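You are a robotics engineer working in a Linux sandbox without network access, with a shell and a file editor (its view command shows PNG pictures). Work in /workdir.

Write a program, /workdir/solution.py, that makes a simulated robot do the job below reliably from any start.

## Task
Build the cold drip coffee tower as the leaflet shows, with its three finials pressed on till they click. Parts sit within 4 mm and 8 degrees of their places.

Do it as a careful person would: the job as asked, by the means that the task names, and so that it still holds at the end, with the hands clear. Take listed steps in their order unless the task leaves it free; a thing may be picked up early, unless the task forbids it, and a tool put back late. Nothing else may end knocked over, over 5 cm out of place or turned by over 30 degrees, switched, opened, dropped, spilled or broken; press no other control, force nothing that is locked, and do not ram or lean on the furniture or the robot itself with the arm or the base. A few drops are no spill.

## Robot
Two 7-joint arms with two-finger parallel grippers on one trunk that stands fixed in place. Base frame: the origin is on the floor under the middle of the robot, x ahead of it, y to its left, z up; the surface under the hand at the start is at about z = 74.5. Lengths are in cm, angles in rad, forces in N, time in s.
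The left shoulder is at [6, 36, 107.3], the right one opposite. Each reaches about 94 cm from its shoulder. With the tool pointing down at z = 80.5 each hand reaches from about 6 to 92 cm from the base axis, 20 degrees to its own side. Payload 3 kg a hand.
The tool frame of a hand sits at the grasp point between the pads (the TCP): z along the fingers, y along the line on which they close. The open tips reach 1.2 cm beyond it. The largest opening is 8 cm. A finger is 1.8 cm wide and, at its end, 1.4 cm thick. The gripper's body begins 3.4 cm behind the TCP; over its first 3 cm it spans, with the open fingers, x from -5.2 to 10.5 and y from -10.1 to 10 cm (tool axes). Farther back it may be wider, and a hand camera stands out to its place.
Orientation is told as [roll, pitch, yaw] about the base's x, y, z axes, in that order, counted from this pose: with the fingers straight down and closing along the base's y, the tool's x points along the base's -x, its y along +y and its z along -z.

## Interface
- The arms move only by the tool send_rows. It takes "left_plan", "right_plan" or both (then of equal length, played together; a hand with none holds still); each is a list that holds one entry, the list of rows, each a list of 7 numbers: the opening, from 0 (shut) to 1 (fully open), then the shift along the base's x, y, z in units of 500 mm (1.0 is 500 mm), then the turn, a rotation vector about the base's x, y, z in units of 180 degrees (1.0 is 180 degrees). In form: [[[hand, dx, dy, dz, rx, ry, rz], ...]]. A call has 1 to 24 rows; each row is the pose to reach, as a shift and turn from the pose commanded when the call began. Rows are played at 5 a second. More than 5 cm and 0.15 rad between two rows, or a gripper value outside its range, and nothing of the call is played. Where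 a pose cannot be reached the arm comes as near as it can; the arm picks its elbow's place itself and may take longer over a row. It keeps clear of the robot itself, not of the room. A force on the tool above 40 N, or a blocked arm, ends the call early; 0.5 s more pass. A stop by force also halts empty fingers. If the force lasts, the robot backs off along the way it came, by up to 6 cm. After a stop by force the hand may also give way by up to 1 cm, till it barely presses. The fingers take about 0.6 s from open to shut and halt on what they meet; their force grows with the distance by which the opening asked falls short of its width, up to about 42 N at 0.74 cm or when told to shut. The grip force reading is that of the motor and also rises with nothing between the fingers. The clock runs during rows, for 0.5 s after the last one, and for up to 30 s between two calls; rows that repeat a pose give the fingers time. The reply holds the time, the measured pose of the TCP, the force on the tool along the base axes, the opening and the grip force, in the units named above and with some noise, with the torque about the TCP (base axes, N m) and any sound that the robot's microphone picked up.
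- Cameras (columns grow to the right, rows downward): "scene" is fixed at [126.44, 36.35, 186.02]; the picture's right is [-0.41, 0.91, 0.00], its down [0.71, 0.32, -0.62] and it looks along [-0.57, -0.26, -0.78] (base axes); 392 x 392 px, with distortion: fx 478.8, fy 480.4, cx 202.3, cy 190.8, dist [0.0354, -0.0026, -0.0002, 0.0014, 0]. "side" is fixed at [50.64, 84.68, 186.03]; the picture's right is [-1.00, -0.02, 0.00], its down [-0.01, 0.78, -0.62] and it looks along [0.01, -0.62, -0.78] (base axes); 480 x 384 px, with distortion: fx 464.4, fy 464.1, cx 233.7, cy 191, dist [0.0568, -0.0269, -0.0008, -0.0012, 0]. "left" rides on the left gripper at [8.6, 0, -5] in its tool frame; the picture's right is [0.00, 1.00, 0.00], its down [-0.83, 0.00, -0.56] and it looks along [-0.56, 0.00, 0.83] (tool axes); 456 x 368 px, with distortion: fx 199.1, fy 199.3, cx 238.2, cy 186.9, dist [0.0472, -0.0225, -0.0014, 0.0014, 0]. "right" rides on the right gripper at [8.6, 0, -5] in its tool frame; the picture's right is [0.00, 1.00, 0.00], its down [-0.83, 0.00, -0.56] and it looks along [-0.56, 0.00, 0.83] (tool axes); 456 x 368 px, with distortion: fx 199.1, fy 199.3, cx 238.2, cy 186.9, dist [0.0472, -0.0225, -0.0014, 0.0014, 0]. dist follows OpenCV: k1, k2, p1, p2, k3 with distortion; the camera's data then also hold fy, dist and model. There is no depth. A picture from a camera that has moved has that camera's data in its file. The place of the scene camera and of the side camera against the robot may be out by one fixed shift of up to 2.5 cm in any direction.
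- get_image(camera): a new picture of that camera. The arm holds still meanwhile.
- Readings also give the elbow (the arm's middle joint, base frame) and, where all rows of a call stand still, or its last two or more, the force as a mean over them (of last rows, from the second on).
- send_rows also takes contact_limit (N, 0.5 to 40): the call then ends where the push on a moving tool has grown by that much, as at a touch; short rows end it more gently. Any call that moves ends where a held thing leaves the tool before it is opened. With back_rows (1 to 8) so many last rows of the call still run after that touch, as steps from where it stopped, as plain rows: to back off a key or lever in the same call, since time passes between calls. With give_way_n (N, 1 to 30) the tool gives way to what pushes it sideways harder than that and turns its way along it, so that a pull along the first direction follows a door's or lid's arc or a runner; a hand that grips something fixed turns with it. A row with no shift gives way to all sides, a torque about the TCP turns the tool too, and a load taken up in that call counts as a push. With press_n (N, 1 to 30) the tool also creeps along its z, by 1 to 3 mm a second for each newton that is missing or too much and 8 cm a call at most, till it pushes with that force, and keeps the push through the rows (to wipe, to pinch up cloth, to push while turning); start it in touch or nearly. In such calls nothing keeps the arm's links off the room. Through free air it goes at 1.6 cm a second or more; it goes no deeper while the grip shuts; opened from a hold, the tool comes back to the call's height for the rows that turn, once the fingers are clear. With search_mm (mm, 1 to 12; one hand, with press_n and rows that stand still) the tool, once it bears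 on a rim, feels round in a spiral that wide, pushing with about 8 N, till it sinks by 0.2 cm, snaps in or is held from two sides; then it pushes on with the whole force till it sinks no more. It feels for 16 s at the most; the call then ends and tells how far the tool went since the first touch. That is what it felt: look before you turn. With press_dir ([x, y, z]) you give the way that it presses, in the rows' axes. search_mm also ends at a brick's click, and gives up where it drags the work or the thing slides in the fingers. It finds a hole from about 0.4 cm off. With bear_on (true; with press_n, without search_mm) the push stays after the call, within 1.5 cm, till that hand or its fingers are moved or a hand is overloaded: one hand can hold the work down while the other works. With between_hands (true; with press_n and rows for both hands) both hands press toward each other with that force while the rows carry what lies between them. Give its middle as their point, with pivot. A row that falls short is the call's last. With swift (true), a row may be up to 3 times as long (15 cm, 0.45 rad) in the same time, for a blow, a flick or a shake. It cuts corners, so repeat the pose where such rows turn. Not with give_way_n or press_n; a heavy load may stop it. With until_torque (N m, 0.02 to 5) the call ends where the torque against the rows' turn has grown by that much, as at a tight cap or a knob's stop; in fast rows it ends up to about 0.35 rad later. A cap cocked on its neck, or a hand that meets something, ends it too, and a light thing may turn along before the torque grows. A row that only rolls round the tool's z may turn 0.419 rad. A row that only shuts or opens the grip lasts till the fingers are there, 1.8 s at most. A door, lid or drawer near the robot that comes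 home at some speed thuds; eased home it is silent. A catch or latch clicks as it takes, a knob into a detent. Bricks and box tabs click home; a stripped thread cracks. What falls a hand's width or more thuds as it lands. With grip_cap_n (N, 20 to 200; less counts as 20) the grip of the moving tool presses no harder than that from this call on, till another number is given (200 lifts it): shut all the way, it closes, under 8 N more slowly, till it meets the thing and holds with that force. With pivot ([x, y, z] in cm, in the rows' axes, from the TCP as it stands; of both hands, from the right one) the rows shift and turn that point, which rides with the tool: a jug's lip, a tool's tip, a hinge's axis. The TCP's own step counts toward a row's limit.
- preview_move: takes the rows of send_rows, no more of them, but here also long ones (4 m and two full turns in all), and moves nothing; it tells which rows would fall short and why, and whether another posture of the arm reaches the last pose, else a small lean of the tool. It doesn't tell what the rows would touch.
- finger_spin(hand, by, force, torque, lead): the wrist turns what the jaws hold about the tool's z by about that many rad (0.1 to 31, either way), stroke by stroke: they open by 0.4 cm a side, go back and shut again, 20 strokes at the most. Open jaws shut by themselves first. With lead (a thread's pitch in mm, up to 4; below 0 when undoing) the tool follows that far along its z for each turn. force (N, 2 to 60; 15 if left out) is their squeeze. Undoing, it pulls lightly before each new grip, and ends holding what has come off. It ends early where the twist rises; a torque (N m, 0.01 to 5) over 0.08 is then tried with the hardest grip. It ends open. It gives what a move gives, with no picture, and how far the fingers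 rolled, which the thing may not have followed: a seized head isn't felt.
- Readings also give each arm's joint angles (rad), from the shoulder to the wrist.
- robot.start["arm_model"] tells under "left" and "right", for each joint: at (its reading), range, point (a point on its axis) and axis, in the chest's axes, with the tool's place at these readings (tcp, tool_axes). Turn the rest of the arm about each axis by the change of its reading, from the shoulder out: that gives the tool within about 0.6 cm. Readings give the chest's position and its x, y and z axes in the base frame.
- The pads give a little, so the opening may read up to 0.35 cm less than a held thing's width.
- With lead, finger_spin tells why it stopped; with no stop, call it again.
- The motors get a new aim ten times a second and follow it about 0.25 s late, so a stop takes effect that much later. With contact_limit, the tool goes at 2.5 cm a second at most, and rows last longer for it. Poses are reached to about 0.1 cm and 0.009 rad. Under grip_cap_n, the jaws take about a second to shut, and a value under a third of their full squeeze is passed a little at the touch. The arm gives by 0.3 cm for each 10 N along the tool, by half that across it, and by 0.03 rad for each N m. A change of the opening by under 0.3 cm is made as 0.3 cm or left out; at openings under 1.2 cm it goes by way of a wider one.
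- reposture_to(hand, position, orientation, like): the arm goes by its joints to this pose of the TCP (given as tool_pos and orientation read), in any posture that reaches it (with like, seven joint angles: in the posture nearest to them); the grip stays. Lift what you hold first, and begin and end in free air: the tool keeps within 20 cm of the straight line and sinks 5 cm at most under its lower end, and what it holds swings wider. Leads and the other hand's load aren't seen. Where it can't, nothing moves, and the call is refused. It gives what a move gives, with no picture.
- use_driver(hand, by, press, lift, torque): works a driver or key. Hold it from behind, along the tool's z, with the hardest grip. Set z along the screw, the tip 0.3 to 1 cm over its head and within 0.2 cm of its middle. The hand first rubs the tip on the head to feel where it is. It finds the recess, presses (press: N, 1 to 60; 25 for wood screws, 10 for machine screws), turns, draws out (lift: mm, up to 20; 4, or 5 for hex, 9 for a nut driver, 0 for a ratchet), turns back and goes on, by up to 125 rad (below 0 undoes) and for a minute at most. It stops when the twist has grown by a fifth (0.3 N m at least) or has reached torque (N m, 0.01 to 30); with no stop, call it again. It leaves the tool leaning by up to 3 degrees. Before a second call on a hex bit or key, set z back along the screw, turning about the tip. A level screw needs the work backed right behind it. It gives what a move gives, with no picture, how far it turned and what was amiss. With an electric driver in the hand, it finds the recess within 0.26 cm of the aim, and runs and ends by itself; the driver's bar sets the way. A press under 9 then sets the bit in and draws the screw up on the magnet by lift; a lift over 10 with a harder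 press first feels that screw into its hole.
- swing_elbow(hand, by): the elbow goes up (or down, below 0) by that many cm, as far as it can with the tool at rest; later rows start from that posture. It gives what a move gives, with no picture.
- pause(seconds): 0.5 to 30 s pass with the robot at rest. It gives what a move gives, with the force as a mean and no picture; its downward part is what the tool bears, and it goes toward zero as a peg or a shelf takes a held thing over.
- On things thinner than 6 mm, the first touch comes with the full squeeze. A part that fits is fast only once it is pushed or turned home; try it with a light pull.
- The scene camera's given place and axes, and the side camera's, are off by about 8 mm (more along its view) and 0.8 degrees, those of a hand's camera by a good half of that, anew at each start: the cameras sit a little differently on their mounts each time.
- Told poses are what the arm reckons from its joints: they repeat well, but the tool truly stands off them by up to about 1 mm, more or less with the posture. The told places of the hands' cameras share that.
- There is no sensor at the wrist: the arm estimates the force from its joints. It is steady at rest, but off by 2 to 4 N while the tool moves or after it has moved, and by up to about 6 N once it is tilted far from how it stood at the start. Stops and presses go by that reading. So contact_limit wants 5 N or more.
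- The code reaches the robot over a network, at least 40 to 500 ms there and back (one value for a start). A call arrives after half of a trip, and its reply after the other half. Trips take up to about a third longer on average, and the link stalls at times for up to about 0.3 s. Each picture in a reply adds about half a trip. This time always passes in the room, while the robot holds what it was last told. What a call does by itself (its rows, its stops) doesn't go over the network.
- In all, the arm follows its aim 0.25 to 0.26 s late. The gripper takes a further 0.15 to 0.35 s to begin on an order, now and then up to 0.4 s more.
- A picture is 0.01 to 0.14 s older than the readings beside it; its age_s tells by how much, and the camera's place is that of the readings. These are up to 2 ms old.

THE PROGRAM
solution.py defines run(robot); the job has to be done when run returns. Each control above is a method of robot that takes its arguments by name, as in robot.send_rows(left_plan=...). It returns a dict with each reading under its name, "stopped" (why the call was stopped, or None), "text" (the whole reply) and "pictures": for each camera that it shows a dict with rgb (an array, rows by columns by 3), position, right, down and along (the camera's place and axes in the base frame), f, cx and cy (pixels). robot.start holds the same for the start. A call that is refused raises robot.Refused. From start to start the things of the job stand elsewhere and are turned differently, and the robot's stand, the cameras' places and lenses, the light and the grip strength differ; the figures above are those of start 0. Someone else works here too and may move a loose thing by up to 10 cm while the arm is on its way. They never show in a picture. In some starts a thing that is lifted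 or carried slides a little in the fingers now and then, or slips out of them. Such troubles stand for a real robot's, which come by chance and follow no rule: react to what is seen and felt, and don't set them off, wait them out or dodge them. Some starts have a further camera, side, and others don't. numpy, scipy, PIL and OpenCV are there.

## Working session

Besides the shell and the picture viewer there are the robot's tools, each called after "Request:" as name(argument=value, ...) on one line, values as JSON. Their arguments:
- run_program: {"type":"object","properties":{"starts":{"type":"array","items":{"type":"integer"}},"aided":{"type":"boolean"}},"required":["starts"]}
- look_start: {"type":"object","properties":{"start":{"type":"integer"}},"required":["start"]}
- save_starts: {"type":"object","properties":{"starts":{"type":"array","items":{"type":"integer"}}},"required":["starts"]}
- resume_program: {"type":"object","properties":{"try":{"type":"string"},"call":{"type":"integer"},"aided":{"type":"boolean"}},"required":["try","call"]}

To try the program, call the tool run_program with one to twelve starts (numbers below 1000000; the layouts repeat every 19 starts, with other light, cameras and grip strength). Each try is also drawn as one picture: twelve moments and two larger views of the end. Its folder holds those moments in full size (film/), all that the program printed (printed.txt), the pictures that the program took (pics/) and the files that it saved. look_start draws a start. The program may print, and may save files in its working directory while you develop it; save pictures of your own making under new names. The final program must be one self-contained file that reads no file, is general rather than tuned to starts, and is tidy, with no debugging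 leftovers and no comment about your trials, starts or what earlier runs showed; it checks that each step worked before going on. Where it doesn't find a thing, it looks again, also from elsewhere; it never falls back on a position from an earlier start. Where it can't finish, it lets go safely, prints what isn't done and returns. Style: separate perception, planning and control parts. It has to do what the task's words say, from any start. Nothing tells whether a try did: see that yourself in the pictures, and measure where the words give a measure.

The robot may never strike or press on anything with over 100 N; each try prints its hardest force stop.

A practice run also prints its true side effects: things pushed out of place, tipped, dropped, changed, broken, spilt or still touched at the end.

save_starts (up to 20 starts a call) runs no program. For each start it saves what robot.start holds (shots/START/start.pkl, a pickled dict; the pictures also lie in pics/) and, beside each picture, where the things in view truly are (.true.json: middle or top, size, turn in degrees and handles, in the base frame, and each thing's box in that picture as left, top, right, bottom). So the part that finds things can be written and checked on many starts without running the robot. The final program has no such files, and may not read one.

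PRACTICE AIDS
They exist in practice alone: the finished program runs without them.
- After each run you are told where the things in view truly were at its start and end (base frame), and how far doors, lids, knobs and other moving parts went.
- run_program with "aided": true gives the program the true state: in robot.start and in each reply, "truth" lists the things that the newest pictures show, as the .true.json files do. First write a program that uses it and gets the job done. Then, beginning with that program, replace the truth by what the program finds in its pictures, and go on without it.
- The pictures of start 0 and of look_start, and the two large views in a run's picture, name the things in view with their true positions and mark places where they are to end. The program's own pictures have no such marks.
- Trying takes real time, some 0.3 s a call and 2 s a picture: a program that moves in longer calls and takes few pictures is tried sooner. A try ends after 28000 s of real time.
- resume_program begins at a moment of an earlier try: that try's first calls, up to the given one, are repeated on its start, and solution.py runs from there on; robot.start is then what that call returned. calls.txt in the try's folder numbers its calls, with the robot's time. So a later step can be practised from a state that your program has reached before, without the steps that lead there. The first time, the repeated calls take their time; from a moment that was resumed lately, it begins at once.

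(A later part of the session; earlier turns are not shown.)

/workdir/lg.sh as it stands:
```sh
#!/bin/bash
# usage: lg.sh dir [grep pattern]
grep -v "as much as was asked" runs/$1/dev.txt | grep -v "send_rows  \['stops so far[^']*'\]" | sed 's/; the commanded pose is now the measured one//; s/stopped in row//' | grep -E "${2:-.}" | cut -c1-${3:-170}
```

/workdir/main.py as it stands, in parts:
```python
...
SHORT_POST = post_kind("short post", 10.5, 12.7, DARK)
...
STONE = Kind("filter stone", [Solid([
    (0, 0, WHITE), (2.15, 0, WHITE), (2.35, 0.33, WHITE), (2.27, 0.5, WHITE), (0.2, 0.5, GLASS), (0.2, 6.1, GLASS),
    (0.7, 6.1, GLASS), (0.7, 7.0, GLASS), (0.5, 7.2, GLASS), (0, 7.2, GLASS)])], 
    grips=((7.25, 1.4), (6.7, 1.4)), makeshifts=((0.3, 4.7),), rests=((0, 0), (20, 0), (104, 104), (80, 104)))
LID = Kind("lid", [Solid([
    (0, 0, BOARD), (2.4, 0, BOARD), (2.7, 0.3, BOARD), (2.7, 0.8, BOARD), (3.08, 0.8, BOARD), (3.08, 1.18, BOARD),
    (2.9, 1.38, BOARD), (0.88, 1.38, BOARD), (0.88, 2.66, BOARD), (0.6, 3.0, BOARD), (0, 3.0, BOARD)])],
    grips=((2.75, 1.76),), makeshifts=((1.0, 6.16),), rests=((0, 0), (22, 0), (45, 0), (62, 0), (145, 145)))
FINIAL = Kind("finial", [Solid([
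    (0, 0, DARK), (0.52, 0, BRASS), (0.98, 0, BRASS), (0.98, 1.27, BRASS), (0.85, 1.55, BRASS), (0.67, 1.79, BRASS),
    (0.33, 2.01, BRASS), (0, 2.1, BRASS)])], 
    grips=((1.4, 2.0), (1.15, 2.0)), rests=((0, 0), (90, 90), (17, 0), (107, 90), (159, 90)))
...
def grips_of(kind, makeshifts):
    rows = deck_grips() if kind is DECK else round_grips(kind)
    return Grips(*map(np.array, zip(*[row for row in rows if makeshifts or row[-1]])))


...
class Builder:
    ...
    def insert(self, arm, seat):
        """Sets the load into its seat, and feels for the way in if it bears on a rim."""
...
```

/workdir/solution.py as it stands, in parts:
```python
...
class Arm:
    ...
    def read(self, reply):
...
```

```bash
cd /workdir; ./lg.sh 024_start38 | grep -B6 -A32 "slipped out" | cut -c1-190; echo ------; ./lg.sh 024_start24 | grep -B6 -A6 "held up"; echo -----; ./lg.sh 024_start23 | grep -B32 -A6 "does not go in"
```

```text
1084s c603 p171   confirm [ 41.64 -16.1   76.54] err[-0.06  0.1   0.04] t0.0/0 s0.71
1084s c603 p171 inspect finial 4 [ 41.64 -16.1   76.54] err[-0.06  0.1   0.04] t0.0/0 s0.72 moved 0.0
1084s c603 p171 PICK finial right c4.5 seat lean 0 slant 0
1088s c605 p172   confirm [ 41.64 -16.1   76.54] err[-0.06  0.1   0.04] t0.0/0 s0.71
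1094s c608 p172   gap 1.8 q [ 0.09  0.16  0.38  2.69 -0.21  0.3  -0.65]
1098s c610 p172     send_rows  14 (right hand): the held thing left the tool; the commanded pose is now th ['heard: thud'] [42.34, -13.83, 100.38] [0.5, 0.7, -1.9] 0.0
1098s c610 p172 MISHAP the finial slipped out of the right hand
1108s c616 p173   elbow [-0.04 -0.54  0.69  2.7   0.42  0.92  0.33] [ 0.22 -0.47  0.43  2.71  0.24  0.87  0.46] [ 0.03 -0.01 -0.02]
1117s c625 p176 search_near finial ['[ 46.76  -2.11 102.16] err[ 8.86 -6.11  0.06] t0.0/0 s0.65', '[ 37.96   4.09 102.15] err[0.06 0.09 0.05] t0.0/0 s0.64', '[ 38.87 -14.
1117s c625 p176 BLOCKER finial None
1138s c637 p179 inspect finial 3 [ 38.97 -14.87  76.6 ] err[ 0.07 -0.17  0.1 ] t90.0/88 s0.61 moved 0.3
1150s c638 p179 NOWAY left [ 43.77 -21.59  81.58] [ 37.96 -14.35  80.64] [ 0.26 -0.04 -0.97] [ 0.61  0.82  0.44  1.62 -0.45  0.81 -0.47]
1150s c638 p179 MISHAP the left arm finds no way to the finial
1159s c641 p179 BLOCKER finial None
1171s c650 p182 inspect finial 3 [ 38.87 -14.58  76.45] err[-0.03  0.12 -0.05] t90.0/88 s0.73 moved 0.3
1171s c650 p182 NOWAY right [ 36.17 -11.33  81.74] [ 38.05 -13.04  80.26] [ 0.21 -0.29 -0.93] [ 0.59  0.14  0.09  2.75 -0.02  0.25 -0.69]
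1171s c650 p182 MISHAP the right arm finds no way to the finial
1188s c652 p182 BLOCKER finial None
1203s c662 p185 inspect finial 3 [ 38.94 -14.87  76.6 ] err[ 0.04 -0.17  0.1 ] t90.0/88 s0.69 moved 0.3
1203s c662 p185 NOWAY left [ 36.08 -20.61  82.63] [ 37.93 -14.35  80.63] [ 0.26 -0.04 -0.97] [ 0.69  0.67  0.41  1.85 -0.39  0.71 -1.22]
1203s c662 p185 MISHAP the left arm finds no way to the finial
1222s c665 p185 BLOCKER finial None
1234s c674 p188 inspect finial 3 [ 38.88 -14.58  76.45] err[-0.02  0.12 -0.05] t90.0/88 s0.72 moved 0.3
1254s c678 p189   confirm [ 38.87 -14.57  76.43] err[-0.03  0.13 -0.07] t90.0/88 s0.72
1254s c678 p189 inspect finial 4 [ 38.87 -14.57  76.43] err[-0.03  0.13 -0.07] t90.0/88 s0.69 moved 0.0
1254s c678 p189 PICK finial right c13.9 seat lean 21 slant 75
1257s c680 p190   confirm [ 38.87 -14.57  76.45] err[-0.03  0.13 -0.05] t90.0/88 s0.72
1264s c683 p190   gap 1.86 q [ 1.08  0.18 -0.4   2.66 -0.73  0.45  0.  ]
1281s c693 p193   load [0. 0. 0.] [ 0. -0. -0.] s0.72
1281s c693 p193   tower True 0.60 ['[47.63  8.47 94.91] err[ 0.03 -0.03  0.01] t0.0/0 s0.63']
1284s c695 p194   load [0. 0. 0.] [ 0. -0. -0.] s0.69
1284s c695 p194   tower True 0.58 ['[47.64  8.46 94.9 ] err[ 0.04 -0.04  0.  ] t0.0/0 s0.63']
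1286s c696 p194   over [ 47.58   8.4  103.69] err[ 0.08 -0.1   0.09] t0.0/3 s0.69 lean 75
1288s c697 p194   left 0.15
1304s c704 p196 SEATED finial [ 47.58   8.45 102.17] err[-0.02  0.05 -0.03] t0.0/0 s0.77 cpu 199
1304s c704 p196 NOWAY right [ 50.     0.28 108.77] [ 33. -57. 112.] [ 0.  0. -1.] [ 2.02  0.27 -1.42  1.95  0.29  1.16  1.41]
1318s c707 p196 RETRACE True
1330s c711 p196 REPOSTURE right
1341s c716 p197   left 0.03
------
1054s c627 p174 NOWAY right [ 42.18 -41.94  80.72] [ 44.18  11.68 106.1 ] [ 0.85 -0.46 -0.26] [-1.23  0.3   0.93  2.67 -0.23  0.53 -2.43]
1054s c627 p174 NOWAY right [ 42.18 -41.94  80.72] [ 39.89  16.08 100.33] [ 0.94 -0.22 -0.26] [-1.23  0.3   0.93  2.67 -0.23  0.53 -2.43]
1054s c627 p174 NOWAY right [ 42.18 -41.94  80.72] [38.51  6.56 99.5 ] [ 0.94 -0.22 -0.26] [-1.23  0.3   0.93  2.67 -0.23  0.53 -2.43]
1054s c627 p174 NOWAY right [ 42.18 -41.94  80.72] [ 44.12  11.54 106.1 ] [ 0.94 -0.22 -0.26] [-1.23  0.3   0.93  2.67 -0.23  0.53 -2.43]
1054s c627 p174 NOWAY right [ 42.18 -41.94  80.72] [ 38.84  14.68 100.33] [ 0.96  0.03 -0.26] [-1.23  0.3   0.93  2.67 -0.23  0.53 -2.43]
1069s c630 p174     send_rows  ["right hand out of reach, approached as far as the arm can: row 18 (row 18: the arm would meet the robot's body; short by 0.6 cm and 0.0 r
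1069s c630 p174 MISHAP the right arm was held up: None
1070s c632 p175   load [0. 0. 0.] [-0.  0.  0.] s0.62
1070s c632 p175 PUTBACK False
1072s c633 p175   elbow [-0.46 -1.26  1.53  2.61  0.1   0.06 -1.86] [-0.46 -1.19  1.45  2.6  -0.3   0.07 -1.55] [0. 0. 0.]
1084s c638 p176   load [0. 0. 0.] [-0.  0.  0.] s0.70
1087s c640 p177   load [0. 0. 0.] [-0.  0.  0.] s0.74
1088s c641 p177   over [ 43.02 -41.07  76.68] err[ 0.02 -0.07 -0.12] t89.8/88 s0.74 lean 15
-----
949s c508 p149   over [ 58.38  -0.53 103.56] err[ 1.98 14.77 27.06] t0.0/0 s0.62 lean 90
952s c509 p149   left 0.40
969s c510 p149     send_rows  ['the right tool went since the first touch: [-0.02, -0.08, -0.01]'] [58.97, -1.11, 102.59] [2.5, 2.9, 7.8] 1.84
970s c511 p149   over [ 58.33  -0.65 102.55] err[ 1.93 14.65 26.05] t0.0/0 s0.62 lean 90
972s c512 p149   left 0.40
989s c513 p149     send_rows  ['the right tool went since the first touch: [-0.02, -0.14, 0.0]'] [58.95, -1.26, 102.59] [2.8, 3.1, 9.1] 1.84
991s c514 p149   over [ 58.29  -0.69 102.55] err[ 1.89 14.61 26.05] t0.0/0 s0.62 lean 90
992s c515 p149   left 0.41
1004s c525 p152   load [0. 0. 0.] [-0. -0. -0.] s0.69
1004s c525 p152   tower True 0.40 ['[58.38 -0.56 94.91] err[-0.02 -0.06 -0.09] t0.0/1 s0.54']
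1007s c527 p153   load [0. 0. 0.] [-0. -0. -0.] s0.66
1007s c527 p153   tower True 0.39 ['[58.41 -0.58 94.87] err[ 0.01 -0.08 -0.13] t0.0/1 s0.54']
1009s c528 p153   over [ 58.47  -0.56 103.61] err[ 2.07 14.74 27.11] t0.0/0 s0.66 lean 90
1012s c529 p153   left 0.38
1029s c530 p153     send_rows  ['the right tool went since the first touch: [-0.03, -0.13, 0.0]'] [58.99, -1.32, 102.6] [1.4, 2.5, 9.0] 1.84
1030s c531 p153   over [ 58.37  -0.75 102.55] err[ 1.97 14.55 26.05] t0.0/0 s0.66 lean 90
1032s c532 p153   left 0.41
1050s c533 p153     send_rows  ['the right tool went since the first touch: [-0.04, -0.1, 0.0]'] [58.93, -1.38, 102.6] [2.0, 2.0, 6.6] 1.84
1051s c534 p153   over [ 58.29  -0.87 102.52] err[ 1.89 14.43 26.02] t0.0/0 s0.66 lean 90
1052s c535 p153   left 0.38
1065s c545 p156   load [0. 0. 0.] [-0. -0. -0.] s0.69
1065s c545 p156   tower True 0.43 ['[58.38 -0.57 94.91] err[ 0.08 -0.07 -0.09] t0.0/1 s0.54']
1067s c547 p157   load [0. 0. 0.] [-0. -0. -0.] s0.64
1067s c547 p157   tower True 0.41 ['[58.42 -0.6  94.86] err[ 0.12 -0.1  -0.14] t0.0/1 s0.54']
1070s c548 p157   over [ 58.42  -0.54 103.62] err[ 2.02 14.76 27.12] t0.0/0 s0.64 lean 90
1072s c549 p157   left 0.41
1090s c550 p157     send_rows  ['the right tool went since the first touch: [-0.03, -0.11, 0.01]'] [59.01, -1.22, 102.57] [1.7, 2.8, 5.7] 1.84
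1091s c551 p157   over [ 58.38  -0.63 102.52] err[ 1.98 14.67 26.02] t0.0/0 s0.64 lean 90
1093s c552 p157   left 0.40
1110s c553 p157     send_rows  ['the right tool went since the first touch: [-0.03, -0.14, 0.0]'] [58.97, -1.36, 102.58] [2.2, 3.8, 8.1] 1.84
1112s c554 p157   over [ 58.34  -0.76 102.53] err[ 1.94 14.54 26.03] t0.0/0 s0.64 lean 90
1113s c555 p157   left 0.40
1115s c556 p157 MISHAP the finial does not go in
1116s c558 p158   load [0. 0. 0.] [-0. -0. -0.] s0.65
1116s c558 p158 PUTBACK False
1119s c559 p158   elbow [-0.19  0.88  0.64  1.37  0.87  1.81 -2.09] [-0.03  0.82  0.4   1.36  1.02  1.91 -2.15] [0.01 0.03 0.03]
1130s c563 p159   load [0. 0. 0.] [-0. -0. -0.] s0.62
1132s c565 p160   load [0. 0. 0.] [-0. -0. -0.] s0.64
1134s c566 p160   over [ 62.06 -47.07  76.67] err[  4.16 -27.97   0.17] t89.9/0 s0.64 lean 2
```

```bash
cd /workdir; grep -h "survey" runs/024*/dev.txt | cut -c1-50; grep -h -B3 "fingers closed to 1" runs/0[12]*/dev.txt | cut -c1-150; cat xp.py xtail.py | head -60; sed -n 1,200p src/c_cam.py | grep -n "def calibrate" 
```

```text
73s c60 p18 survey 74.53287959332556 [('deck', 0.7
72s c60 p18 survey 74.5 [('deck', 0.75), ('deck', 
94s c60 p18 survey 74.5 [('deck', 0.68), ('deck', 
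80s c60 p18 survey 74.5 [('deck', 0.78), ('deck', 
73s c60 p18 survey 74.5 [('deck', 0.78), ('base', 
96s c60 p18 survey 74.5 [('deck', 0.72), ('base', 
84s c60 p18 survey 74.5385567142843 [('deck', 0.73
75s c60 p18 survey 74.5 [('deck', 0.75), ('base', 
80s c60 p18 survey 74.5 [('base', 0.77), ('deck', 
79s c60 p18 survey 74.5 [('deck', 0.78), ('base', 
91s c60 p18 survey 74.5 [('deck', 0.82), ('deck', 
83s c60 p18 survey 74.49421710251264 [('base', 0.7
836s c576 p164 inspect finial 4 [ 49.85 -19.47  76.87] err[5.25 0.03 0.37] t0.0/0 s0.72 moved 0.3
836s c576 p164 PICK finial left c6.0 seat lean 0 slant 0
839s c578 p165   confirm [ 49.86 -19.47  76.58] err[5.26 0.03 0.08] t0.0/0 s0.69
842s c579 p165 MISHAP the fingers closed to 1.4 cm on the finial
--
892s c608 p172 inspect finial 4 [ 44.48 -19.64  76.87] err[-0.12 -0.14  0.37] t0.0/0 s0.69 moved 0.3
892s c608 p172 PICK finial left c7.0 seat lean 0 slant 0
895s c610 p173   confirm [ 44.48 -19.65  76.6 ] err[-0.12 -0.15  0.1 ] t0.0/0 s0.73
897s c611 p173 MISHAP the fingers closed to 1.3 cm on the finial
--
964s c565 p160 inspect finial 4 [ 53.19 -10.55  76.71] err[-1.21  4.65  0.21] t0.0/0 s0.63 moved 0.0
964s c565 p160 PICK finial right c3.4 seat lean 0 slant 0
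967s c567 p161   confirm [ 53.17 -10.55  76.71] err[-1.23  4.65  0.21] t0.0/0 s0.67
970s c568 p161 MISHAP the fingers closed to 1.35 cm on the finial
--
1035s c609 p172 inspect finial 4 [ 54.53 -15.3   76.67] err[ 0.13 -0.1   0.17] t0.0/0 s0.65 moved 0.0
1035s c609 p172 PICK finial right c4.3 seat lean 0 slant 0
1038s c611 p173   confirm [ 54.53 -15.3   76.7 ] err[ 0.13 -0.1   0.2 ] t0.0/0 s0.67
1041s c612 p173 MISHAP the fingers closed to 1.35 cm on the finial
import numpy as np
def run(robot):
    def S(rows,**k):
        r=robot.send_rows(left_plan=[rows],**k); return r
    def T(tag,r):
        g=robot.get_image(camera='left'); t=g['truth']; t=t['things'] if isinstance(t,dict) else t
        c=[x for x in t if 'carafe' in x['name']][0]
        print(tag,'z',r['left_tool_pos'][2],'F',r['left_force'],'gap',r['left_finger_gap'],c['centre'],c['tilt'],c['yaw'],(r['stopped'] or '')[:50]); return c['centre']
    def stuck():
        a=T(' shut',S([[0,0,0,0,0,0,0]])); b=T(' open',S([[.85,0,0,0,0,0,0]]*3)); return abs(a[0]-b[0])>.25

def run(robot):
    _S['f']=open('dev.txt','w'); R=_R(robot); b=Builder(R)
    kind,h,slant,slow=SET_[round(robot.start['left_tool_pos'][0],2)]
    b.survey(); b.tower=Tower(b.known(BASE)[0]); part=b.known(kind)[0]
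    arm=b.arm_for(part.centre); views=b.inspect(arm,part); w=2*kind.radius
    g=np.array([make_pose(h*UP,tool_axes(0,np.radians(s))) for s in (slant,-slant)])
    tools,c=rate_grips(kind,g,[w,w],part.pose,b.bench.obstacles(part),b.bench.height,[arm.chain])
    mv=Move(0,0,tools.reshape(-1,4,4)[np.argmin(c)],w); b.approach(arm,part,mv,views); arm.go(mv.take,1.0)
    def C():
        arm.look(); return np.array([t for t in _S['truth'] if _N.get(t['name']) is kind][0]['centre'])
    rng=np.random.default_rng(1); c0=C(); gaps=[]; n=0; piv=make_pose(part.centre)
    for i in range(70):
        for j in range(3):
            arm.go(shifted(piv@spun(rng.uniform(-.17,.17))@inverse(piv)@mv.take,np.r_[rng.uniform(-.15,.15,2),rng.uniform(-.1,.15)]))
            arm.send([[s/8,0,0,0,0,0,0] for s in ((w+1.2,w+.8,w+.4,w,w-.4,0) if slow else (0,))]); gaps.append(arm.gap); arm.stand(); n+=1
        c=C(); d=(c-c0)@arm.pose[:3,1]
        if abs(d)>.55:
            arm.go(shifted(arm.pose,UP)); up=C()[2]-c[2]; arm.go(shifted(arm.pose,-UP))
            if up>.6: print('STUCK',gaps[-3:]); break
    print(kind.name,h,slant,slow,'cycles',n,'gaps',min(gaps),max(gaps),c-c0)
139:def calibrate(views, table_z):
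```

```bash
cd /workdir; cat src/c_cam.py src/g_track.py
```

```text
# ======================================================================================
# Perception
# ======================================================================================

# ---- Cameras -------------------------------------------------------------------------

CAMERA_IN_TOOL = make_pose([8.6, 0, -5], np.array([[0, 1, 0], [-0.8272, 0, -0.562], [-0.562, 0, 0.8272]]).T)
PAD_SPOTS = np.array([[0.2, -4.41, 0.11], [0.2, 4.41, 0.11]])  # middles of the open black pads
FINGER_BLOCKS = [((1.35, -0.7), ((-0.15, 1.55), (-0.15, 1.85))), ((-0.7, -5.0), ((-0.1, 1.85), (-0.3, 3.6)))]


def sample(image, pixels, interpolation=cv2.INTER_LINEAR):
    """The image's values at an array of pixels of any shape."""
    flat = pixels.reshape(-1, 2).astype(np.float32)
    padded = np.concatenate([flat, np.zeros((-len(flat) % 512 + 512, 2), np.float32)])
    values = cv2.remap(image, padded.reshape(-1, 512, 2), None, interpolation, borderMode=cv2.BORDER_REPLICATE)
    return values.reshape(len(padded), -1)[:len(flat)].reshape(pixels.shape[:-1] + image.shape[2:])


class View:
    """A picture from a hand camera, with the poses of the camera and the tool."""

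    def __init__(self, picture, mount=np.eye(4), gap=8.0, load=None):
        self.rgb = picture["rgb"]
        self.size = np.array(self.rgb.shape[1::-1])
        self.focal = np.array([picture["f"], picture.get("fy", picture["f"])], float)
        self.centre = np.array([picture["cx"], picture["cy"]], float)
        self.dist = np.array(picture.get("dist", np.zeros(5)), float)
        left, _, right = np.linalg.svd(np.array([picture["right"], picture["down"], picture["along"]], float).T)
        self.told = make_pose(picture["position"], left @ right)
        self.tool = self.told @ inverse(CAMERA_IN_TOOL)
        self.gap, self.load = gap, load  # the hand's opening, and the part in it with its pose in the tool
        self.edges = self.colours = self.clear = None
        self.set_mount(mount)

    def set_mount(self, mount):
        self.pose = self.told @ mount
        self.eye, self.clear = self.pose[:3, 3], None

    def project(self, points):
        local = (points - self.eye.astype(points.dtype)) @ self.pose[:3, :3].astype(points.dtype)
        depth = np.maximum(local[..., 2], 1e-3)
        x, y = np.clip(local[..., 0] / depth, -9, 9), np.clip(local[..., 1] / depth, -9, 9)
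        k1, k2, p1, p2, k3 = self.dist.tolist()
        r2 = np.minimum(x * x + y * y, 2.6)
        gain = 1 + r2 * (k1 + r2 * (k2 + r2 * k3))
        u = x * gain + 2 * p1 * x * y + p2 * (r2 + 2 * x * x)
        v = y * gain + p1 * (r2 + 2 * y * y) + 2 * p2 * x * y
        return (np.stack([u, v], -1) * self.focal + self.centre).astype(points.dtype)

    def rays(self, pixels):
        matrix = np.array([[self.focal[0], 0, self.centre[0]], [0, self.focal[1], self.centre[1]], [0, 0, 1]])
        flat = cv2.undistortPoints(np.asarray(pixels, float).reshape(-1, 1, 2), matrix, self.dist)[:, 0]
        return unit(np.c_[flat, np.ones(len(flat))] @ self.pose[:3, :3].T)

    def shows(self, pixels):
        """Which pixels lie within the picture and beside the hand."""
        if self.clear is None:
            clear = np.zeros(self.rgb.shape[:2], np.uint8)
            clear[4:-4, 4:-4] = 1
            for side, (depths, widths) in itertools.product((-1, 1), FINGER_BLOCKS):
                corners = [(x, side * (self.gap / 2 + y), z) for x in (-1.05, 1.05) for z, ys in zip(depths, widths) for y in ys]
                hull = cv2.convexHull(self.project(to_world(self.tool, np.array(corners))).round().astype(np.int32))
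                cv2.fillConvexPoly(clear, hull, 0)
            clear[-20:] = 0
            self.clear = clear
        return sample(self.clear, pixels, cv2.INTER_NEAREST) > 0


def find_pads(views):
    """Where the two black finger pads lie in the pictures of an open hand."""
    top = int(views[0].project(to_world(views[0].tool, PAD_SPOTS))[0, 1]) - 66
    brightness = np.median([view.rgb[top:top + 115] for view in views], 0).max(2)
    spots = []
    for guess in views[0].project(to_world(views[0].tool, PAD_SPOTS)):
        first = int(guess[0]) - 70
        window = brightness[:, first:first + 140]
        dark, light = np.percentile(window, [3, 50])
        share = np.clip(((dark + light) / 2 - window) / (0.3 * (light - dark)) + 0.5, 0, 1)
        labels, _ = ndimage.label(share > 0.5)
        largest = labels == 1 + np.argmax(np.bincount(labels.ravel())[1:])
        row, column = ndimage.center_of_mass(share * ndimage.binary_dilation(largest))
        spots.append([first + column, top + row])
    return np.array(spots)


def table_texture(view, grid, blur):
    """The table's pattern as this view shows it on a grid, and how far to trust each cell."""
    pixels = view.project(grid)
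    grey = sample(np.log(view.rgb.mean(2, dtype=np.float32) + 12), pixels, cv2.INTER_CUBIC)
    band = cv2.GaussianBlur(grey, (0, 0), blur) - cv2.GaussianBlur(grey, (0, 0), 2.5 * blur)
    band /= np.sqrt(cv2.blur(band * band, (int(12 * blur) | 1,) * 2) + 1e-4)
    steep = -unit(grid - view.eye)[..., 2] > 0.55
    return band, (view.shows(pixels) & steep).astype(np.float32)


def table_equations(views, middle, height, step, blur):
    """Normal equations for the mount (6) and the table's height that make the views agree."""
    span = np.arange(-40, 40, step)
    grid = lattice(middle[0] + span, middle[1] + span, [height])[:, :, 0].astype(np.float32)
    bands, seen = map(np.array, zip(*[table_texture(view, grid, blur) for view in views]))
    window = (int(12 * blur) | 1,) * 2
    trust = seen.copy()
    for _ in range(2):
        total = (bands * trust).sum(0)
        for i, band in enumerate(bands):
            others = total - band * trust[i]
            match = cv2.blur(band * others, window) / np.sqrt(cv2.blur(others * others, window) + 0.05)
            trust[i] = seen[i] * np.clip((match - 0.45) / 0.35, 0.001, 1)
    weight = trust.sum(0) + 1e-6
    mosaic = (bands * trust).sum(0) / weight
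    slope = np.stack(np.gradient(mosaic, step), -1)
    cells = (weight > 1.5) & (np.linalg.norm(slope, axis=-1) > 0.4 / (blur * step))
    slope, trust = slope[cells], trust[:, cells]
    error = bands[:, cells] - mosaic[cells]
    trust = trust / (1 + (error / 0.7) ** 2)
    rows = []
    for view in views:
        ray = grid[cells] - view.eye
        pull = np.c_[slope, -(slope * ray[:, :2]).sum(1) / ray[:, 2]]
        rows.append(np.c_[-pull @ view.pose[:3, :3], -np.cross(ray, pull) @ view.pose[:3, :3], pull[:, 2]])
    rows = np.array(rows)
    rows -= (rows * trust[..., None]).sum(0) / (trust.sum(0) + 1e-6)[:, None]
    rows, error, trust = rows.reshape(-1, 7), error.ravel(), trust.ravel() * 0.05 / blur ** 2
    return (rows * trust[:, None]).T @ rows, (rows * trust[:, None]).T @ error


def pad_equations(view, pads):
    """Normal equations for the mount that put the finger pads where the pictures show them."""
    spots = to_world(view.tool, PAD_SPOTS)
    now = view.project(spots)
    rows = np.zeros((4, 7))
    for k, nudge in enumerate(np.eye(6) * 1e-4):
        moved = view.pose @ inverse(make_pose(nudge[:3], turn(nudge[3:]))) @ inverse(view.pose)
        rows[:, k] = (view.project(to_world(moved, spots)) - now).ravel() / 1e-4
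    return 4 * rows.T @ rows, 4 * rows.T @ (now - pads).ravel()


def calibrate(views, table_z):
    """How a hand camera truly sits on its mount, and the table's height; corrects the views."""
    pads, mount = find_pads(views), np.eye(4)
    middle = np.mean([view.eye for view in views], 0)
    damping = np.diag([1, 1, 1, 3e3, 3e3, 3e3, 1.0])
    for step, blur in [(None, None)] + [(0.4, 1.6)] * 3 + [(0.3, 1.2)] * 3 + [(0.2, 1.0)] * 3:
        matrix, vector = pad_equations(views[0], pads)
        if step:
            more = table_equations(views, middle, table_z, step, blur)
            matrix, vector = matrix + more[0], vector + more[1]
        change = -np.linalg.solve(matrix + damping * (1 if step else [1, 1, 1, 1e4, 1e4, 1e4, 1]), vector)
        mount, table_z = mount @ make_pose(change[:3], turn(change[3:6])), table_z + change[6]
        for view in views:
            view.set_mount(mount)
    return mount, table_z


# ---- Following known parts -------------------------------------------------------------

LEAST_SHARE = 0.36  # of a contour that lies on edges where the part is truly there


def levelled(part, views, things):
    """A part that stands or lies nearly flat does so exactly; fits what is then left free."""
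    kind, axis = part.kind, part.axis
    flat = max((UP, unit(axis * [1, 1, 0])), key=lambda other: other @ axis)
    if angle_between(flat, axis) > max(0.05, 0.3 / kind.reach):
        return part
    axes = swing(axis, flat) @ part.pose[:3, :3]
    pose = make_pose(part.centre - axes @ kind.middle, axes)
    stiffness = spring(0.2, [1e-4, 1e-4, 0.05])
    return Part(kind, fit_parts([Part(kind, pose)], views, things, stiffness)[0] @ pose, part.score)


def find_again(part, views, bench):
    """The part as close views show it near where it was taken to be, or None."""
    kind, things, keen = part.kind, bench.things(part), not part.kind.keyed and bench.perch(part.centre) > 0
    evidence = Evidence(views, bench, things, keen)
    if kind is FINIAL:
        candidates = [finial_near(part.centre, evidence, bench, things)]
    else:
        candidates = [examine(kind, pose, evidence, bench, things) for pose in variants(kind, part.pose)]
    if max(other.score for other in candidates) < SURE_SCORE:
        reach = kind.reach + 11
        low, high = part.centre[:2] - reach, part.centre[:2] + reach
        candidates += find_parts({kind: 1}, views, bench, things, low, high, keen=keen)
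    best = max(candidates, key=score_of)
    return levelled(best, views, things) if best.score > LEAST_SCORE else None


def is_gone(part, views, bench):
    """Whether the views show bare table or mat where the part should be, and not its edges."""
    kind, bare = part.kind, []
    chosen = np.flatnonzero(kind.colours < SHADE)[::max(1, len(kind.skin) // 120)]
    points, normals = to_world(part.pose, kind.skin[chosen]), kind.normals[chosen] @ part.pose[:3, :3].T
    for view in views:
        pixels = view.project(points)
        shows = view.shows(pixels) & ((unit(view.eye - points) * normals).sum(1) > 0.5)
        shows &= np.linalg.norm(view.eye - points, axis=1) < 45
        shows[shows] = ~hidden(points[shows], view.eye, bench.things() + load_of(view))
        bare.append(sample(colour_image(view, bench.height), pixels[shows])[:, [TABLE, MAT]].sum(1) / 255)
    bare = np.concatenate(bare)
    if len(bare) < len(chosen) / 3 or bare.mean() < 0.6:
        return False
    return fit_parts([part], views, bench.things(part), spring(0.1, 0.01))[1] < LEAST_SHARE


def squared_up(load):
    """Closing jaws bring a part's axis into the plane midway between them."""
    if load.kind is DECK:
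        origin = load.pose[:3, 3] * [0.5, 1, 1]
        return Part(DECK, make_pose(origin, swing(load.axis, unit(load.axis * [1, 0, 1])) @ load.pose[:3, :3]))
    held_at = -load.pose[:3, 3] @ load.axis
    axes = swing(load.axis, unit(load.axis * [1, 0, 1])) @ load.pose[:3, :3]
    return Part(load.kind, make_pose((load.pose[:3, 3] + held_at * load.axis) * [1, 0, 1] - held_at * axes[:, 2], axes))


def is_pinched(load, gap):
    """Whether a part in the tool's frame is as wide between the pads as they are apart."""
    pads = lattice([-0.7, 0, 0.7], [-gap / 2, gap / 2], np.linspace(-0.6, 1.1, 6)).reshape(-1, 3)
    return abs(load.distance(pads).min()) < 0.3


def load_share(load, views, things):
    """How much of a held part's contour lies on edges. Its rings count extra, as only they show a slide."""
    likeness, on_ring = [np.zeros(1)], [np.ones(1, bool)]
    for view in views:
        points, tangents = visible_contour([load], view.tool, view, things)
        if len(points):
            _, offsets, strengths = find_edges(view, to_world(view.tool, points), tangents @ view.tool[:3, :3].T, 2)
            likeness.append((strengths * np.exp(-0.5 * (offsets / FINE[-1]) ** 2)).max(1))
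            on_ring.append(np.abs(tangents @ load.axis) < 0.1)
    likeness, on_ring = np.concatenate(likeness), np.concatenate(on_ring)
    return float(likeness.mean() + likeness[on_ring].mean()) / 2


def fit_load(load, views, things):
    """How a part sits in the hand: as before, unless the newest views plainly show that it has slid or swung."""
    gap = views[-1].gap
    views = [view for view in views[-3:] if abs(view.gap - gap) < 0.3]

    def fitted(slide, shifts, turns, blurs=COARSE_TO_FINE):
        start = Part(load.kind, shifted(load.pose, slide))
        stiffness = spring(shifts, turns, -start.centre)
        part = Part(load.kind, fit_parts([start], views, things, stiffness, blurs, [v.tool for v in views])[0] @ start.pose)
        return replace(part, score=load_share(part, views, things))

    if load.kind is DECK:
        views = views[-1:]
        return fitted(0, [0.15, 0.15, 0.1], [0.01, 0.02, 0.03])
    kept = replace(load, score=fitted(0, [0.03, 0.03, 0.05], 0.003, FINE).score * is_pinched(load, gap))
    if kept.score > 0.65:
        return kept
    down = -views[-1].tool[2, :3]
    slides = [length * way for way in [UP] + [down] * int(down[2] < 0.9) for length in np.arange(-0.4, 3.3, 0.4)]
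    swings = [0.003, 0.003 if load.kind is FINIAL else 0.08, 0.003]
    moved = [fitted(slide, [0.03, 0.02, 0.3], swings) for slide in slides
             if is_pinched(Part(load.kind, shifted(load.pose, slide)), gap)]
    moved = [part for part in moved if is_pinched(part, gap) and np.linalg.norm(part.centre - load.centre) > 0.25]
    best = max([kept] + moved, key=score_of)
    return best if best.score > kept.score + 0.22 / len(views) else kept


def fit_tower(tower, guides, views, bench):
    """Corrects the tower as a whole, then the parts that will guide the next one. Tells whether it is there."""
    parts = tower.parts()
    stiffness = spring([0.5, 0.5, 0.05], [1e-4, 1e-4, 0.03])
    motion, share = fit_parts(parts, views, bench.things(*parts), stiffness)
    if share < LEAST_SHARE:
        return False
    for part in parts:
        part.pose = motion @ part.pose
    for guide in [seat.part for seat in guides if seat.part and seat is not tower.foot]:
        stiffness = spring([0.04, 0.04, 0.01], 1e-4)
        guide.pose = fit_parts([guide], views, bench.things(guide), stiffness, FINE)[0] @ guide.pose
    return True


def find_tower(tower, views, bench):
    """Looks for a tower that has been moved as a whole. Tells whether it was found."""
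    parts, foot = tower.parts(), tower.foot.part.pose
    things = bench.things(*parts)
    evidence = Evidence(views, bench, things)
    disc = np.concatenate([part.skin(200) for part in parts if part.kind.keyed]) - foot[:3, 3]
    beside = 10.5 * heading(np.arange(40) * np.pi / 20)

    def score(places):
        on, off = (evidence.at(np.pad(places, ((0, 0), (0, 1)))[:, None] + foot[:3, 3] + points)
                   for points in (disc, beside))
        return on[..., [BOARD, DARK]].sum(-1).mean(1) - on[..., TABLE].mean(1) + 0.5 * off[..., TABLE].mean(1)

    place, _ = evolve(score, lattice(*[np.arange(-14.0, 15, 2)] * 2).reshape(-1, 2), 1.0, keep=6, children=8)
    fits = []
    for spin in spun(np.arange(-1.0, 1.1, 0.125)):
        guess = shifted(foot, np.r_[place, 0]) @ spin @ inverse(foot)
        moved = [Part(part.kind, guess @ part.pose) for part in parts]
        motion, share = fit_parts(moved, views, things, spring([0.6, 0.6, 0.05], [1e-4, 1e-4, 0.08]))
        fits.append((share, motion @ guess))
    share, motion = max(fits, key=lambda fit: fit[0])
    for part in parts if share > LEAST_SHARE else []:
        part.pose = motion @ part.pose
    return share > LEAST_SHARE


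def guide_points(tower, seat):
    """Points on what the next part has to meet, to aim the camera at."""
    ring = heading(np.arange(12) * np.pi / 6)
    bottom = tower.goal(seat)[:3, 3]
    if seat.kind is DECK:
        return np.concatenate([guide.part.pose[:3, 3] + guide.kind.height * UP + 0.3 * ring[::3] for guide in seat.supports])
    radius = min(seat.kind.radius, 3.0)
    return np.r_[bottom + seat.entry * UP + 0.5 * radius * ring[::2], bottom + seat.entry * UP + radius * ring]
```

```bash
cd /workdir; sed -n '606,618p' runs/024_start30/calls.txt | cut -c1-260; ls runs/024_start30; grep -h "gap" runs/024_start30/dev.txt | cut -c1-40 | head -30
```

```text
606 1029.8 s get_image
607 1032.7 s preview_move
608 1034.8 s send_rows
609 1035.1 s get_image
610 1038.3 s send_rows
611 1038.5 s get_image
612 1040.9 s send_rows
613 1042.7 s send_rows
614 1044.0 s send_rows
615 1044.3 s preview_move
616 1048.7 s send_rows
617 1051.8 s preview_move
618 1057.3 s send_rows
calls.txt
dev.txt
film
film.png
log.pkl
pics
printed.txt
solution.py
179s c107 p32   gap 5.95 q [-0.01  0.36 
234s c142 p42   gap 1.93 q [ 0.    0.43 
287s c175 p52   gap 2.0 q [-0.22  0.43  
343s c208 p62   gap 1.9 q [-0.2   0.4   
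401s c244 p72   gap 5.75 q [-0.01  0.37 
464s c284 p83   gap 5.58 q [-0.47  0.54 
523s c321 p94   gap 1.2 q [-0.41  0.    
592s c358 p104   gap 1.9 q [ 0.05  0.59 
646s c390 p114   gap 1.9 q [-0.07  0.56 
705s c424 p124   gap 1.9 q [ 0.    0.5  
778s c464 p134   gap 5.75 q [-0.28  0.28
886s c522 p149   gap 1.85 q [ 1.41  0.51
1078s c634 p178   gap 1.85 q [ 0.06  0.3
1161s c681 p190   gap 1.82 q [-0.13  0.5
```

```bash
cd /workdir; cat > xp2.py <<'EOF'
import numpy as np
def run(robot):
    st=dict(r=robot.start)
    def S(rows,**k):
        st['r']=r=robot.send_rows(right_plan=[[list(map(float,x)) for x in rows]],**k); return r
    def F():
        g=robot.get_image(camera='right'); t=g['truth']; t=t['things'] if isinstance(t,dict) else t
        c=[x for x in t if 'finial' in x['name'] and x['centre'][2]<90][0]
        return np.array(c['centre']),c['tilt'],np.array(g['right_tool_pos'])
    rng=np.random.default_rng(0)
    c0,t,p0=F(); print('start',c0,t,p0); off=p0-c0
    yaw=0; o=3.6/8
    def goto(dz,ny,c):
        nonlocal yaw
        p=np.array(st['r']['right_tool_pos']); d=(c+off+[0,0,dz]-p)/50; n=int(max(1,np.ceil(abs(ny-yaw)/.14)))
        S([[o,*(d*(k+1)/n),0,0,(ny-yaw)/np.pi*(k+1)/n] for k in range(n)]+[[o,*d,0,0,(ny-yaw)/np.pi]]); yaw=ny
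    c=c0
    def close(mode):
        seq={'step':[3.2,2.8,2.4,2.0,1.6,0],'fast':[0],'soft':[3.2,2.8,2.4,2.0,1.6,1.6,1.6]}[mode]
        return S([[g/8,0,0,0,0,0,0] for g in seq])['right_finger_gap']
    g=close('step'); print('first',g,F()); S([[o,0,0,0,0,0,0]]); c,t,_=F()
    for rep in range(2):
      for dz in (0,-.25,.2,-.45):
        for mode in ('step','soft'):
            gs=[]
            for i in range(8):
                goto(dz,rng.uniform(-.5,.5),c); g=close(mode); gs.append(g)
                if g<1.65: print('   odd',g,F())
                S([[o,0,0,0,0,0,0]])
                if g<1.65 or i==7:
                    c,t,_=F()
                    if t>10: print('tipped',gs); return
            print(dz,mode,gs,c)
EOF
cp xp2.py solution.py
```

```text
(no output)
```

Request:
resume_program(try="024_start30", call=611, aided=true)

```text
start 30: the program crashed; ended at 1039 s after 1 calls; force stops 0; side effects: none; picture: runs/025_start30/film.png
truly, at the start (base frame, cm): drip tower base middle [54.4, 5.7, 76.3], turned -26.0 degrees; drip carafe middle [59.6, 24.3, 79.3], turned -136.0 degrees; short tower post middle [65.9, 32.5, 81.8], turned -89.0 degrees; long tower post middle [69.7, -13.1, 82.4], turned -91.0 degrees; short tower post middle [66.0, 28.0, 81.8], turned -89.0 degrees; long tower post middle [69.6, -17.6, 82.4], turned -91.0 degrees; short tower post middle [66.1, 23.5, 81.8], turned -89.0 degrees; long tower post middle [69.5, -22.1, 82.4], turned -91.0 degrees; tower deck middle [49.2, 39.3, 77.1], turned -89.0 degrees; tower deck middle [52.8, -29.0, 77.1], turned -91.0 degrees; grounds glass middle [68.2, 47.4, 79.9], turned -125.0 degrees; filter stone middle [46.7, 27.1, 79.1], turned 89.0 degrees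; water flask middle [71.4, -40.7, 80.4], turned 97.0 degrees; flask lid middle [61.1, -15.5, 77.0], turned -91.0 degrees; finial middle [39.3, -15.5, 75.5], turned 94.0 degrees; finial middle [54.4, -15.2, 76.5], turned -157.0 degrees
truly, at the end (base frame, cm): drip tower base middle [54.4, 5.7, 76.3], turned -26.0 degrees; drip carafe middle [54.5, 5.6, 80.5], turned -157.0 degrees; short tower post middle [48.2, 5.3, 83.0], turned -63.0 degrees; long tower post middle [57.8, 0.7, 95.0], turned -88.0 degrees; short tower post middle [57.1, 11.3, 83.0], turned -86.0 degrees; long tower post middle [48.2, 5.3, 94.9], turned -91.0 degrees; short tower post middle [57.9, 0.6, 83.0], turned -86.0 degrees; long tower post middle [57.1, 11.3, 95.0], turned -81.0 degrees; tower deck middle [54.4, 5.8, 100.6], turned -146.0 degrees; tower deck middle [54.4, 5.7, 87.6], turned 94.0 degrees; grounds glass middle [54.5, 5.6, 89.8], turned -152.0 degrees; filter stone middle [54.5, 5.6, 92.0], turned 88.0 degrees; water flask middle [71.4, -40.7, 80.4], turned 97.0 degrees; flask lid middle [61.1, -15.5, 77.0], turned -91.0 degrees; finial middle [48.2, 5.3, 102.1], turned -14.0 degrees; finial middle [54.4, -15.2, 76.5], turned -157.0 degrees
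Traceback (most recent call last):
  File "solution.py", line 11, in run
    c0,t,p0=F(); print('start',c0,t,p0); off=p0-c0
            ~^^
  File "solution.py", line 9, in F
    return np.array(c['centre']),c['tilt'],np.array(g['right_tool_pos'])
                                                    ~^^^^^^^^^^^^^^^^^^
KeyError: 'right_tool_pos'
```

```bash
cd /workdir; python - <<'EOF'
s=open('xp2.py').read()
s=s.replace("np.array(g['right_tool_pos'])","np.array(st['r']['right_tool_pos'])").replace("    rng=np","    S([[3.6/8,0,0,0,0,0,0]])\n    rng=np")
open('xp2.py','w').write(s)
EOF
cp xp2.py solution.py
```

```text
(no output)
```

Request:
resume_program(try="024_start30", call=611, aided=true)

```text
start 30: the program ran to its end; ended at 1758 s after 455 calls; force stops 11, the hardest at 40 N; side effects: none; picture: runs/026_start30/film.png
truly, at the start (base frame, cm): drip tower base middle [54.4, 5.7, 76.3], turned -26.0 degrees; drip carafe middle [59.6, 24.3, 79.3], turned -136.0 degrees; short tower post middle [65.9, 32.5, 81.8], turned -89.0 degrees; long tower post middle [69.7, -13.1, 82.4], turned -91.0 degrees; short tower post middle [66.0, 28.0, 81.8], turned -89.0 degrees; long tower post middle [69.6, -17.6, 82.4], turned -91.0 degrees; short tower post middle [66.1, 23.5, 81.8], turned -89.0 degrees; long tower post middle [69.5, -22.1, 82.4], turned -91.0 degrees; tower deck middle [49.2, 39.3, 77.1], turned -89.0 degrees; tower deck middle [52.8, -29.0, 77.1], turned -91.0 degrees; grounds glass middle [68.2, 47.4, 79.9], turned -125.0 degrees; filter stone middle [46.7, 27.1, 79.1], turned 89.0 degrees; water flask middle [71.4, -40.7, 80.4], turned 97.0 degrees; flask lid middle [61.1, -15.5, 77.0], turned -91.0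 degrees; finial middle [39.3, -15.5, 75.5], turned 94.0 degrees; finial middle [54.4, -15.2, 76.5], turned -157.0 degrees
truly, at the end (base frame, cm): drip tower base middle [54.4, 5.7, 76.3], turned -26.0 degrees; drip carafe middle [54.5, 5.6, 80.5], turned -157.0 degrees; short tower post middle [48.2, 5.3, 83.0], turned -63.0 degrees; long tower post middle [57.8, 0.7, 95.0], turned -88.0 degrees; short tower post middle [57.1, 11.3, 83.0], turned -86.0 degrees; long tower post middle [48.2, 5.3, 94.9], turned -91.0 degrees; short tower post middle [57.9, 0.6, 83.0], turned -86.0 degrees; long tower post middle [57.1, 11.3, 95.0], turned -81.0 degrees; tower deck middle [54.4, 5.8, 100.6], turned -146.0 degrees; tower deck middle [54.4, 5.7, 87.6], turned 94.0 degrees; grounds glass middle [54.5, 5.6, 89.8], turned -152.0 degrees; filter stone middle [54.5, 5.6, 92.0], turned 88.0 degrees; water flask middle [71.4, -40.7, 80.4], turned 97.0 degrees; flask lid middle [62.9, -16.0, 77.0], turned -78.0 degrees; finial middle [48.2, 5.3, 102.1], turned -14.0 degrees; finial middle [58.3, -15.0, 76.5], turned -155.0 degrees
ray([ 55.61, -15.22,  78.8 ]))
   odd 0.0 (array([ 55.5, -15.1,  76.5]), 0, array([ 55.66, -15.23,  78.8 ]))
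   odd 0.0 (array([ 55.6, -15.1,  76.5]), 0, array([ 55.75, -15.24,  78.81]))
0.2 step [0.0, 1.8, 0.0, 0.35, 1.85, 0.0, 1.8, 0.0] [ 55.6 -15.1  76.5]
   odd 0.68 (array([ 55.6, -15.1,  76.5]), 0, array([ 55.79, -15.19,  78.69]))
   odd 0.68 (array([ 55.6, -15.1,  76.5]), 0, array([ 55.81, -15.17,  78.71]))
   odd 1.62 (array([ 55.7, -15.1,  76.5]), 0, array([ 55.89, -15.29,  78.44]))
   odd 0.7 (array([ 55.7, -15.1,  76.5]), 0, array([ 55.96, -15.16,  78.69]))
   odd 1.4 (array([ 55.8, -15.1,  76.5]), 0, array([ 55.92, -15.17,  78.4 ]))
   odd 1.62 (array([ 55.8, -15.1,  76.5]), 0, array([ 55.93, -15.19,  78.37]))
0.2 soft [0.68, 0.68, 1.65, 1.62, 1.65, 0.7, 1.4, 1.62] [ 55.8 -15.1  76.5]
-0.45 step [1.85, 1.85, 1.82, 1.88, 1.85, 1.85, 1.88, 1.88] [ 56.  -15.2  76.5]
-0.45 soft [1.9, 1.9, 1.93, 1.9, 1.9, 1.93, 1.9, 1.88] [ 56.  -15.2  76.5]
   odd 1.3 (array([ 56.2, -15.2,  76.5]), 0, array([ 56.36, -15.16,  78.38]))
   odd 1.4 (array([ 56.2, -15.2,  76.5]), 0, array([ 56.43, -15.31,  78.31]))
0 step [1.88, 1.8, 1.73, 1.3, 1.9, 1.85, 1.4, 1.85] [ 56.3 -14.8  76.5]
   odd 0.25 (array([ 56.7, -14.7,  76.5]), 0, array([ 56.5 , -14.84,  78.79]))
0 soft [1.65, 1.9, 1.7, 1.9, 1.85, 1.65, 0.25, 1.9] [ 56.7 -14.8  76.5]
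-0.25 step [1.8, 1.85, 1.85, 1.8, 1.85, 1.8, 1.8, 1.85] [ 56.8 -14.9  76.5]
-0.25 soft [1.88, 1.82, 1.9, 1.88, 1.88, 1.88, 1.9, 1.9] [ 56.9 -15.   76.5]
   odd 0.0 (array([ 57.1, -14.9,  76.5]), 0, array([ 57.09, -15.02,  78.79]))
   odd 0.0 (array([ 57.2, -15. ,  76.5]), 0, array([ 57.4 , -15.03,  78.84]))
   odd 0.07 (array([ 57.2, -15. ,  76.5]), 0, array([ 57.45, -15.05,  78.86]))
   odd 0.0 (array([ 57.3, -14.9,  76.5]), 0, array([ 57.39, -14.98,  78.78]))
   odd 0.53 (array([ 57.4, -14.9,  76.5]), 0, array([ 57.54, -15.  ,  78.77]))
0.2 step [0.0, 0.0, 1.82, 0.07, 1.85, 1.65, 0.0, 0.53] [ 57.4 -14.9  76.5]
   odd 1.5 (array([ 57.5, -14.9,  76.5]), 0, array([ 57.69, -15.  ,  78.77]))
   odd 0.68 (array([ 57.6, -14.8,  76.5]), 0, array([ 57.65, -14.9 ,  78.71]))
   odd 1.5 (array([ 57.6, -14.9,  76.5]), 0, array([ 57.77, -14.99,  78.29]))
   odd 1.4 (array([ 57.8, -14.8,  76.5]), 0, array([ 57.81, -14.96,  78.37]))
0.2 soft [1.9, 1.5, 0.68, 1.5, 1.4, 1.65, 1.85, 1.65] [ 58.2 -14.9  76.5]
-0.45 step [1.82, 1.8, 1.8, 1.88, 1.85, 1.82, 1.8, 1.82] [ 58.2 -15.   76.5]
-0.45 soft [1.93, 1.93, 1.9, 1.9, 1.9, 1.9, 1.88, 1.9] [ 58.3 -15.   76.5]
```

```bash
cd /workdir; grep -v odd runs/026_start30/printed.txt | cut -c1-150 | head -12; cat > t53.py <<'EOF'
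import sys; sys.path.insert(0,'/workdir')
from main import *
np.set_printoptions(precision=2,suppress=True,linewidth=150)
for kind in (FINIAL,LID,STONE,SHORT_POST):
    g=grips_of(kind,False)
    print(kind.name,len(g.poses))
    for p,w,c in zip(g.poses,g.widths,g.costs):
        s=np.degrees(np.arctan2(p[0,2],-p[2,2]))
        if abs(s)<1 or abs(s-90)<1: print('  slant %.0f'%s,p[:3,3],w,'%.2f'%c)
EOF
OMP_NUM_THREADS=1 python t53.py
```

```text
start [ 54.4 -15.2  76.5] 0 [ 54.53 -15.31  77.75]
first 1.43 (array([ 54.5, -15.2,  76.5]), 0, array([ 54.61, -15.26,  78.24]))
0 step [1.82, 1.85, 1.43, 1.8, 1.8, 1.82, 1.8, 1.8] [ 54.8 -15.2  76.5]
0 soft [1.88, 1.7, 1.88, 1.88, 0.68, 1.55, 1.82, 1.7] [ 55.2 -15.   76.5]
-0.25 step [1.82, 1.82, 1.88, 1.85, 1.8, 1.82, 1.8, 1.77] [ 55.2 -15.1  76.5]
-0.25 soft [1.85, 1.9, 1.9, 1.9, 1.85, 1.88, 1.85, 1.9] [ 55.2 -15.1  76.5]
0.2 step [0.0, 1.8, 0.0, 0.35, 1.85, 0.0, 1.8, 0.0] [ 55.6 -15.1  76.5]
0.2 soft [0.68, 0.68, 1.65, 1.62, 1.65, 0.7, 1.4, 1.62] [ 55.8 -15.1  76.5]
-0.45 step [1.85, 1.85, 1.82, 1.88, 1.85, 1.85, 1.88, 1.88] [ 56.  -15.2  76.5]
-0.45 soft [1.9, 1.9, 1.93, 1.9, 1.9, 1.93, 1.9, 1.88] [ 56.  -15.2  76.5]
0 step [1.88, 1.8, 1.73, 1.3, 1.9, 1.85, 1.4, 1.85] [ 56.3 -14.8  76.5]
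0 soft [1.65, 1.9, 1.7, 1.9, 1.85, 1.65, 0.25, 1.9] [ 56.7 -14.8  76.5]
finial 168
  slant 90 [0.  0.  1.4] 2.0 0.30
  slant 90 [-0.45  0.    1.4 ] 2.0 0.66
  slant 90 [-0.7  0.   1.4] 2.0 0.86
  slant 0 [0.  0.  1.4] 2.0 0.00
  slant 0 [0.   0.   1.85] 2.0 0.36
  slant 0 [0.  0.  2.1] 2.0 0.56
  slant 90 [0.   0.   1.15] 2.0 0.60
  slant 90 [-0.45  0.    1.15] 2.0 0.96
  slant 90 [-0.7   0.    1.15] 2.0 1.16
  slant 0 [0.   0.   1.15] 2.0 0.30
  slant 0 [0.  0.  1.6] 2.0 0.66
  slant 0 [0.   0.   1.85] 2.0 0.86
lid 39
  slant 90 [0.   0.   2.75] 1.76 0.30
  slant 90 [-0.45  0.    2.75] 1.76 0.66
  slant 90 [-0.7   0.    2.75] 1.76 0.86
  slant 0 [0.   0.   2.75] 1.76 0.00
  slant 0 [0.  0.  3.2] 1.76 0.36
  slant 0 [0.   0.   3.45] 1.76 0.56
filter stone 102
  slant 90 [0.   0.   7.25] 1.4 0.30
  slant 90 [-0.45  0.    7.25] 1.4 0.66
  slant 90 [-0.7   0.    7.25] 1.4 0.86
  slant 0 [0.   0.   7.25] 1.4 0.00
  slant 0 [0.  0.  7.7] 1.4 0.36
  slant 0 [0.   0.   7.95] 1.4 0.56
  slant 90 [0.  0.  6.7] 1.4 0.60
  slant 90 [-0.45  0.    6.7 ] 1.4 0.96
  slant 90 [-0.7  0.   6.7] 1.4 1.16
  slant 0 [0.  0.  6.7] 1.4 0.30
  slant 0 [0.   0.   7.15] 1.4 0.66
  slant 0 [0.  0.  7.4] 1.4 0.86
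short post 127
  slant 90 [0.  0.  9.9] 2.0 0.30
  slant 90 [-0.45  0.    9.9 ] 2.0 0.66
  slant 90 [-0.7  0.   9.9] 2.0 0.86
  slant 0 [0.  0.  9.9] 2.0 0.00
  slant 0 [ 0.    0.   10.35] 2.0 0.36
  slant 0 [ 0.   0.  10.6] 2.0 0.56
  slant 90 [0.  0.  8.9] 2.0 0.60
  slant 90 [-0.45  0.    8.9 ] 2.0 0.96
  slant 90 [-0.7  0.   8.9] 2.0 1.16
  slant 0 [0.  0.  9.6] 2.0 0.86
  slant 90 [0.   0.   5.25] 2.0 0.90
  slant 90 [-0.45  0.    5.25] 2.0 1.26
  slant 90 [-0.7   0.    5.25] 2.0 1.46
```

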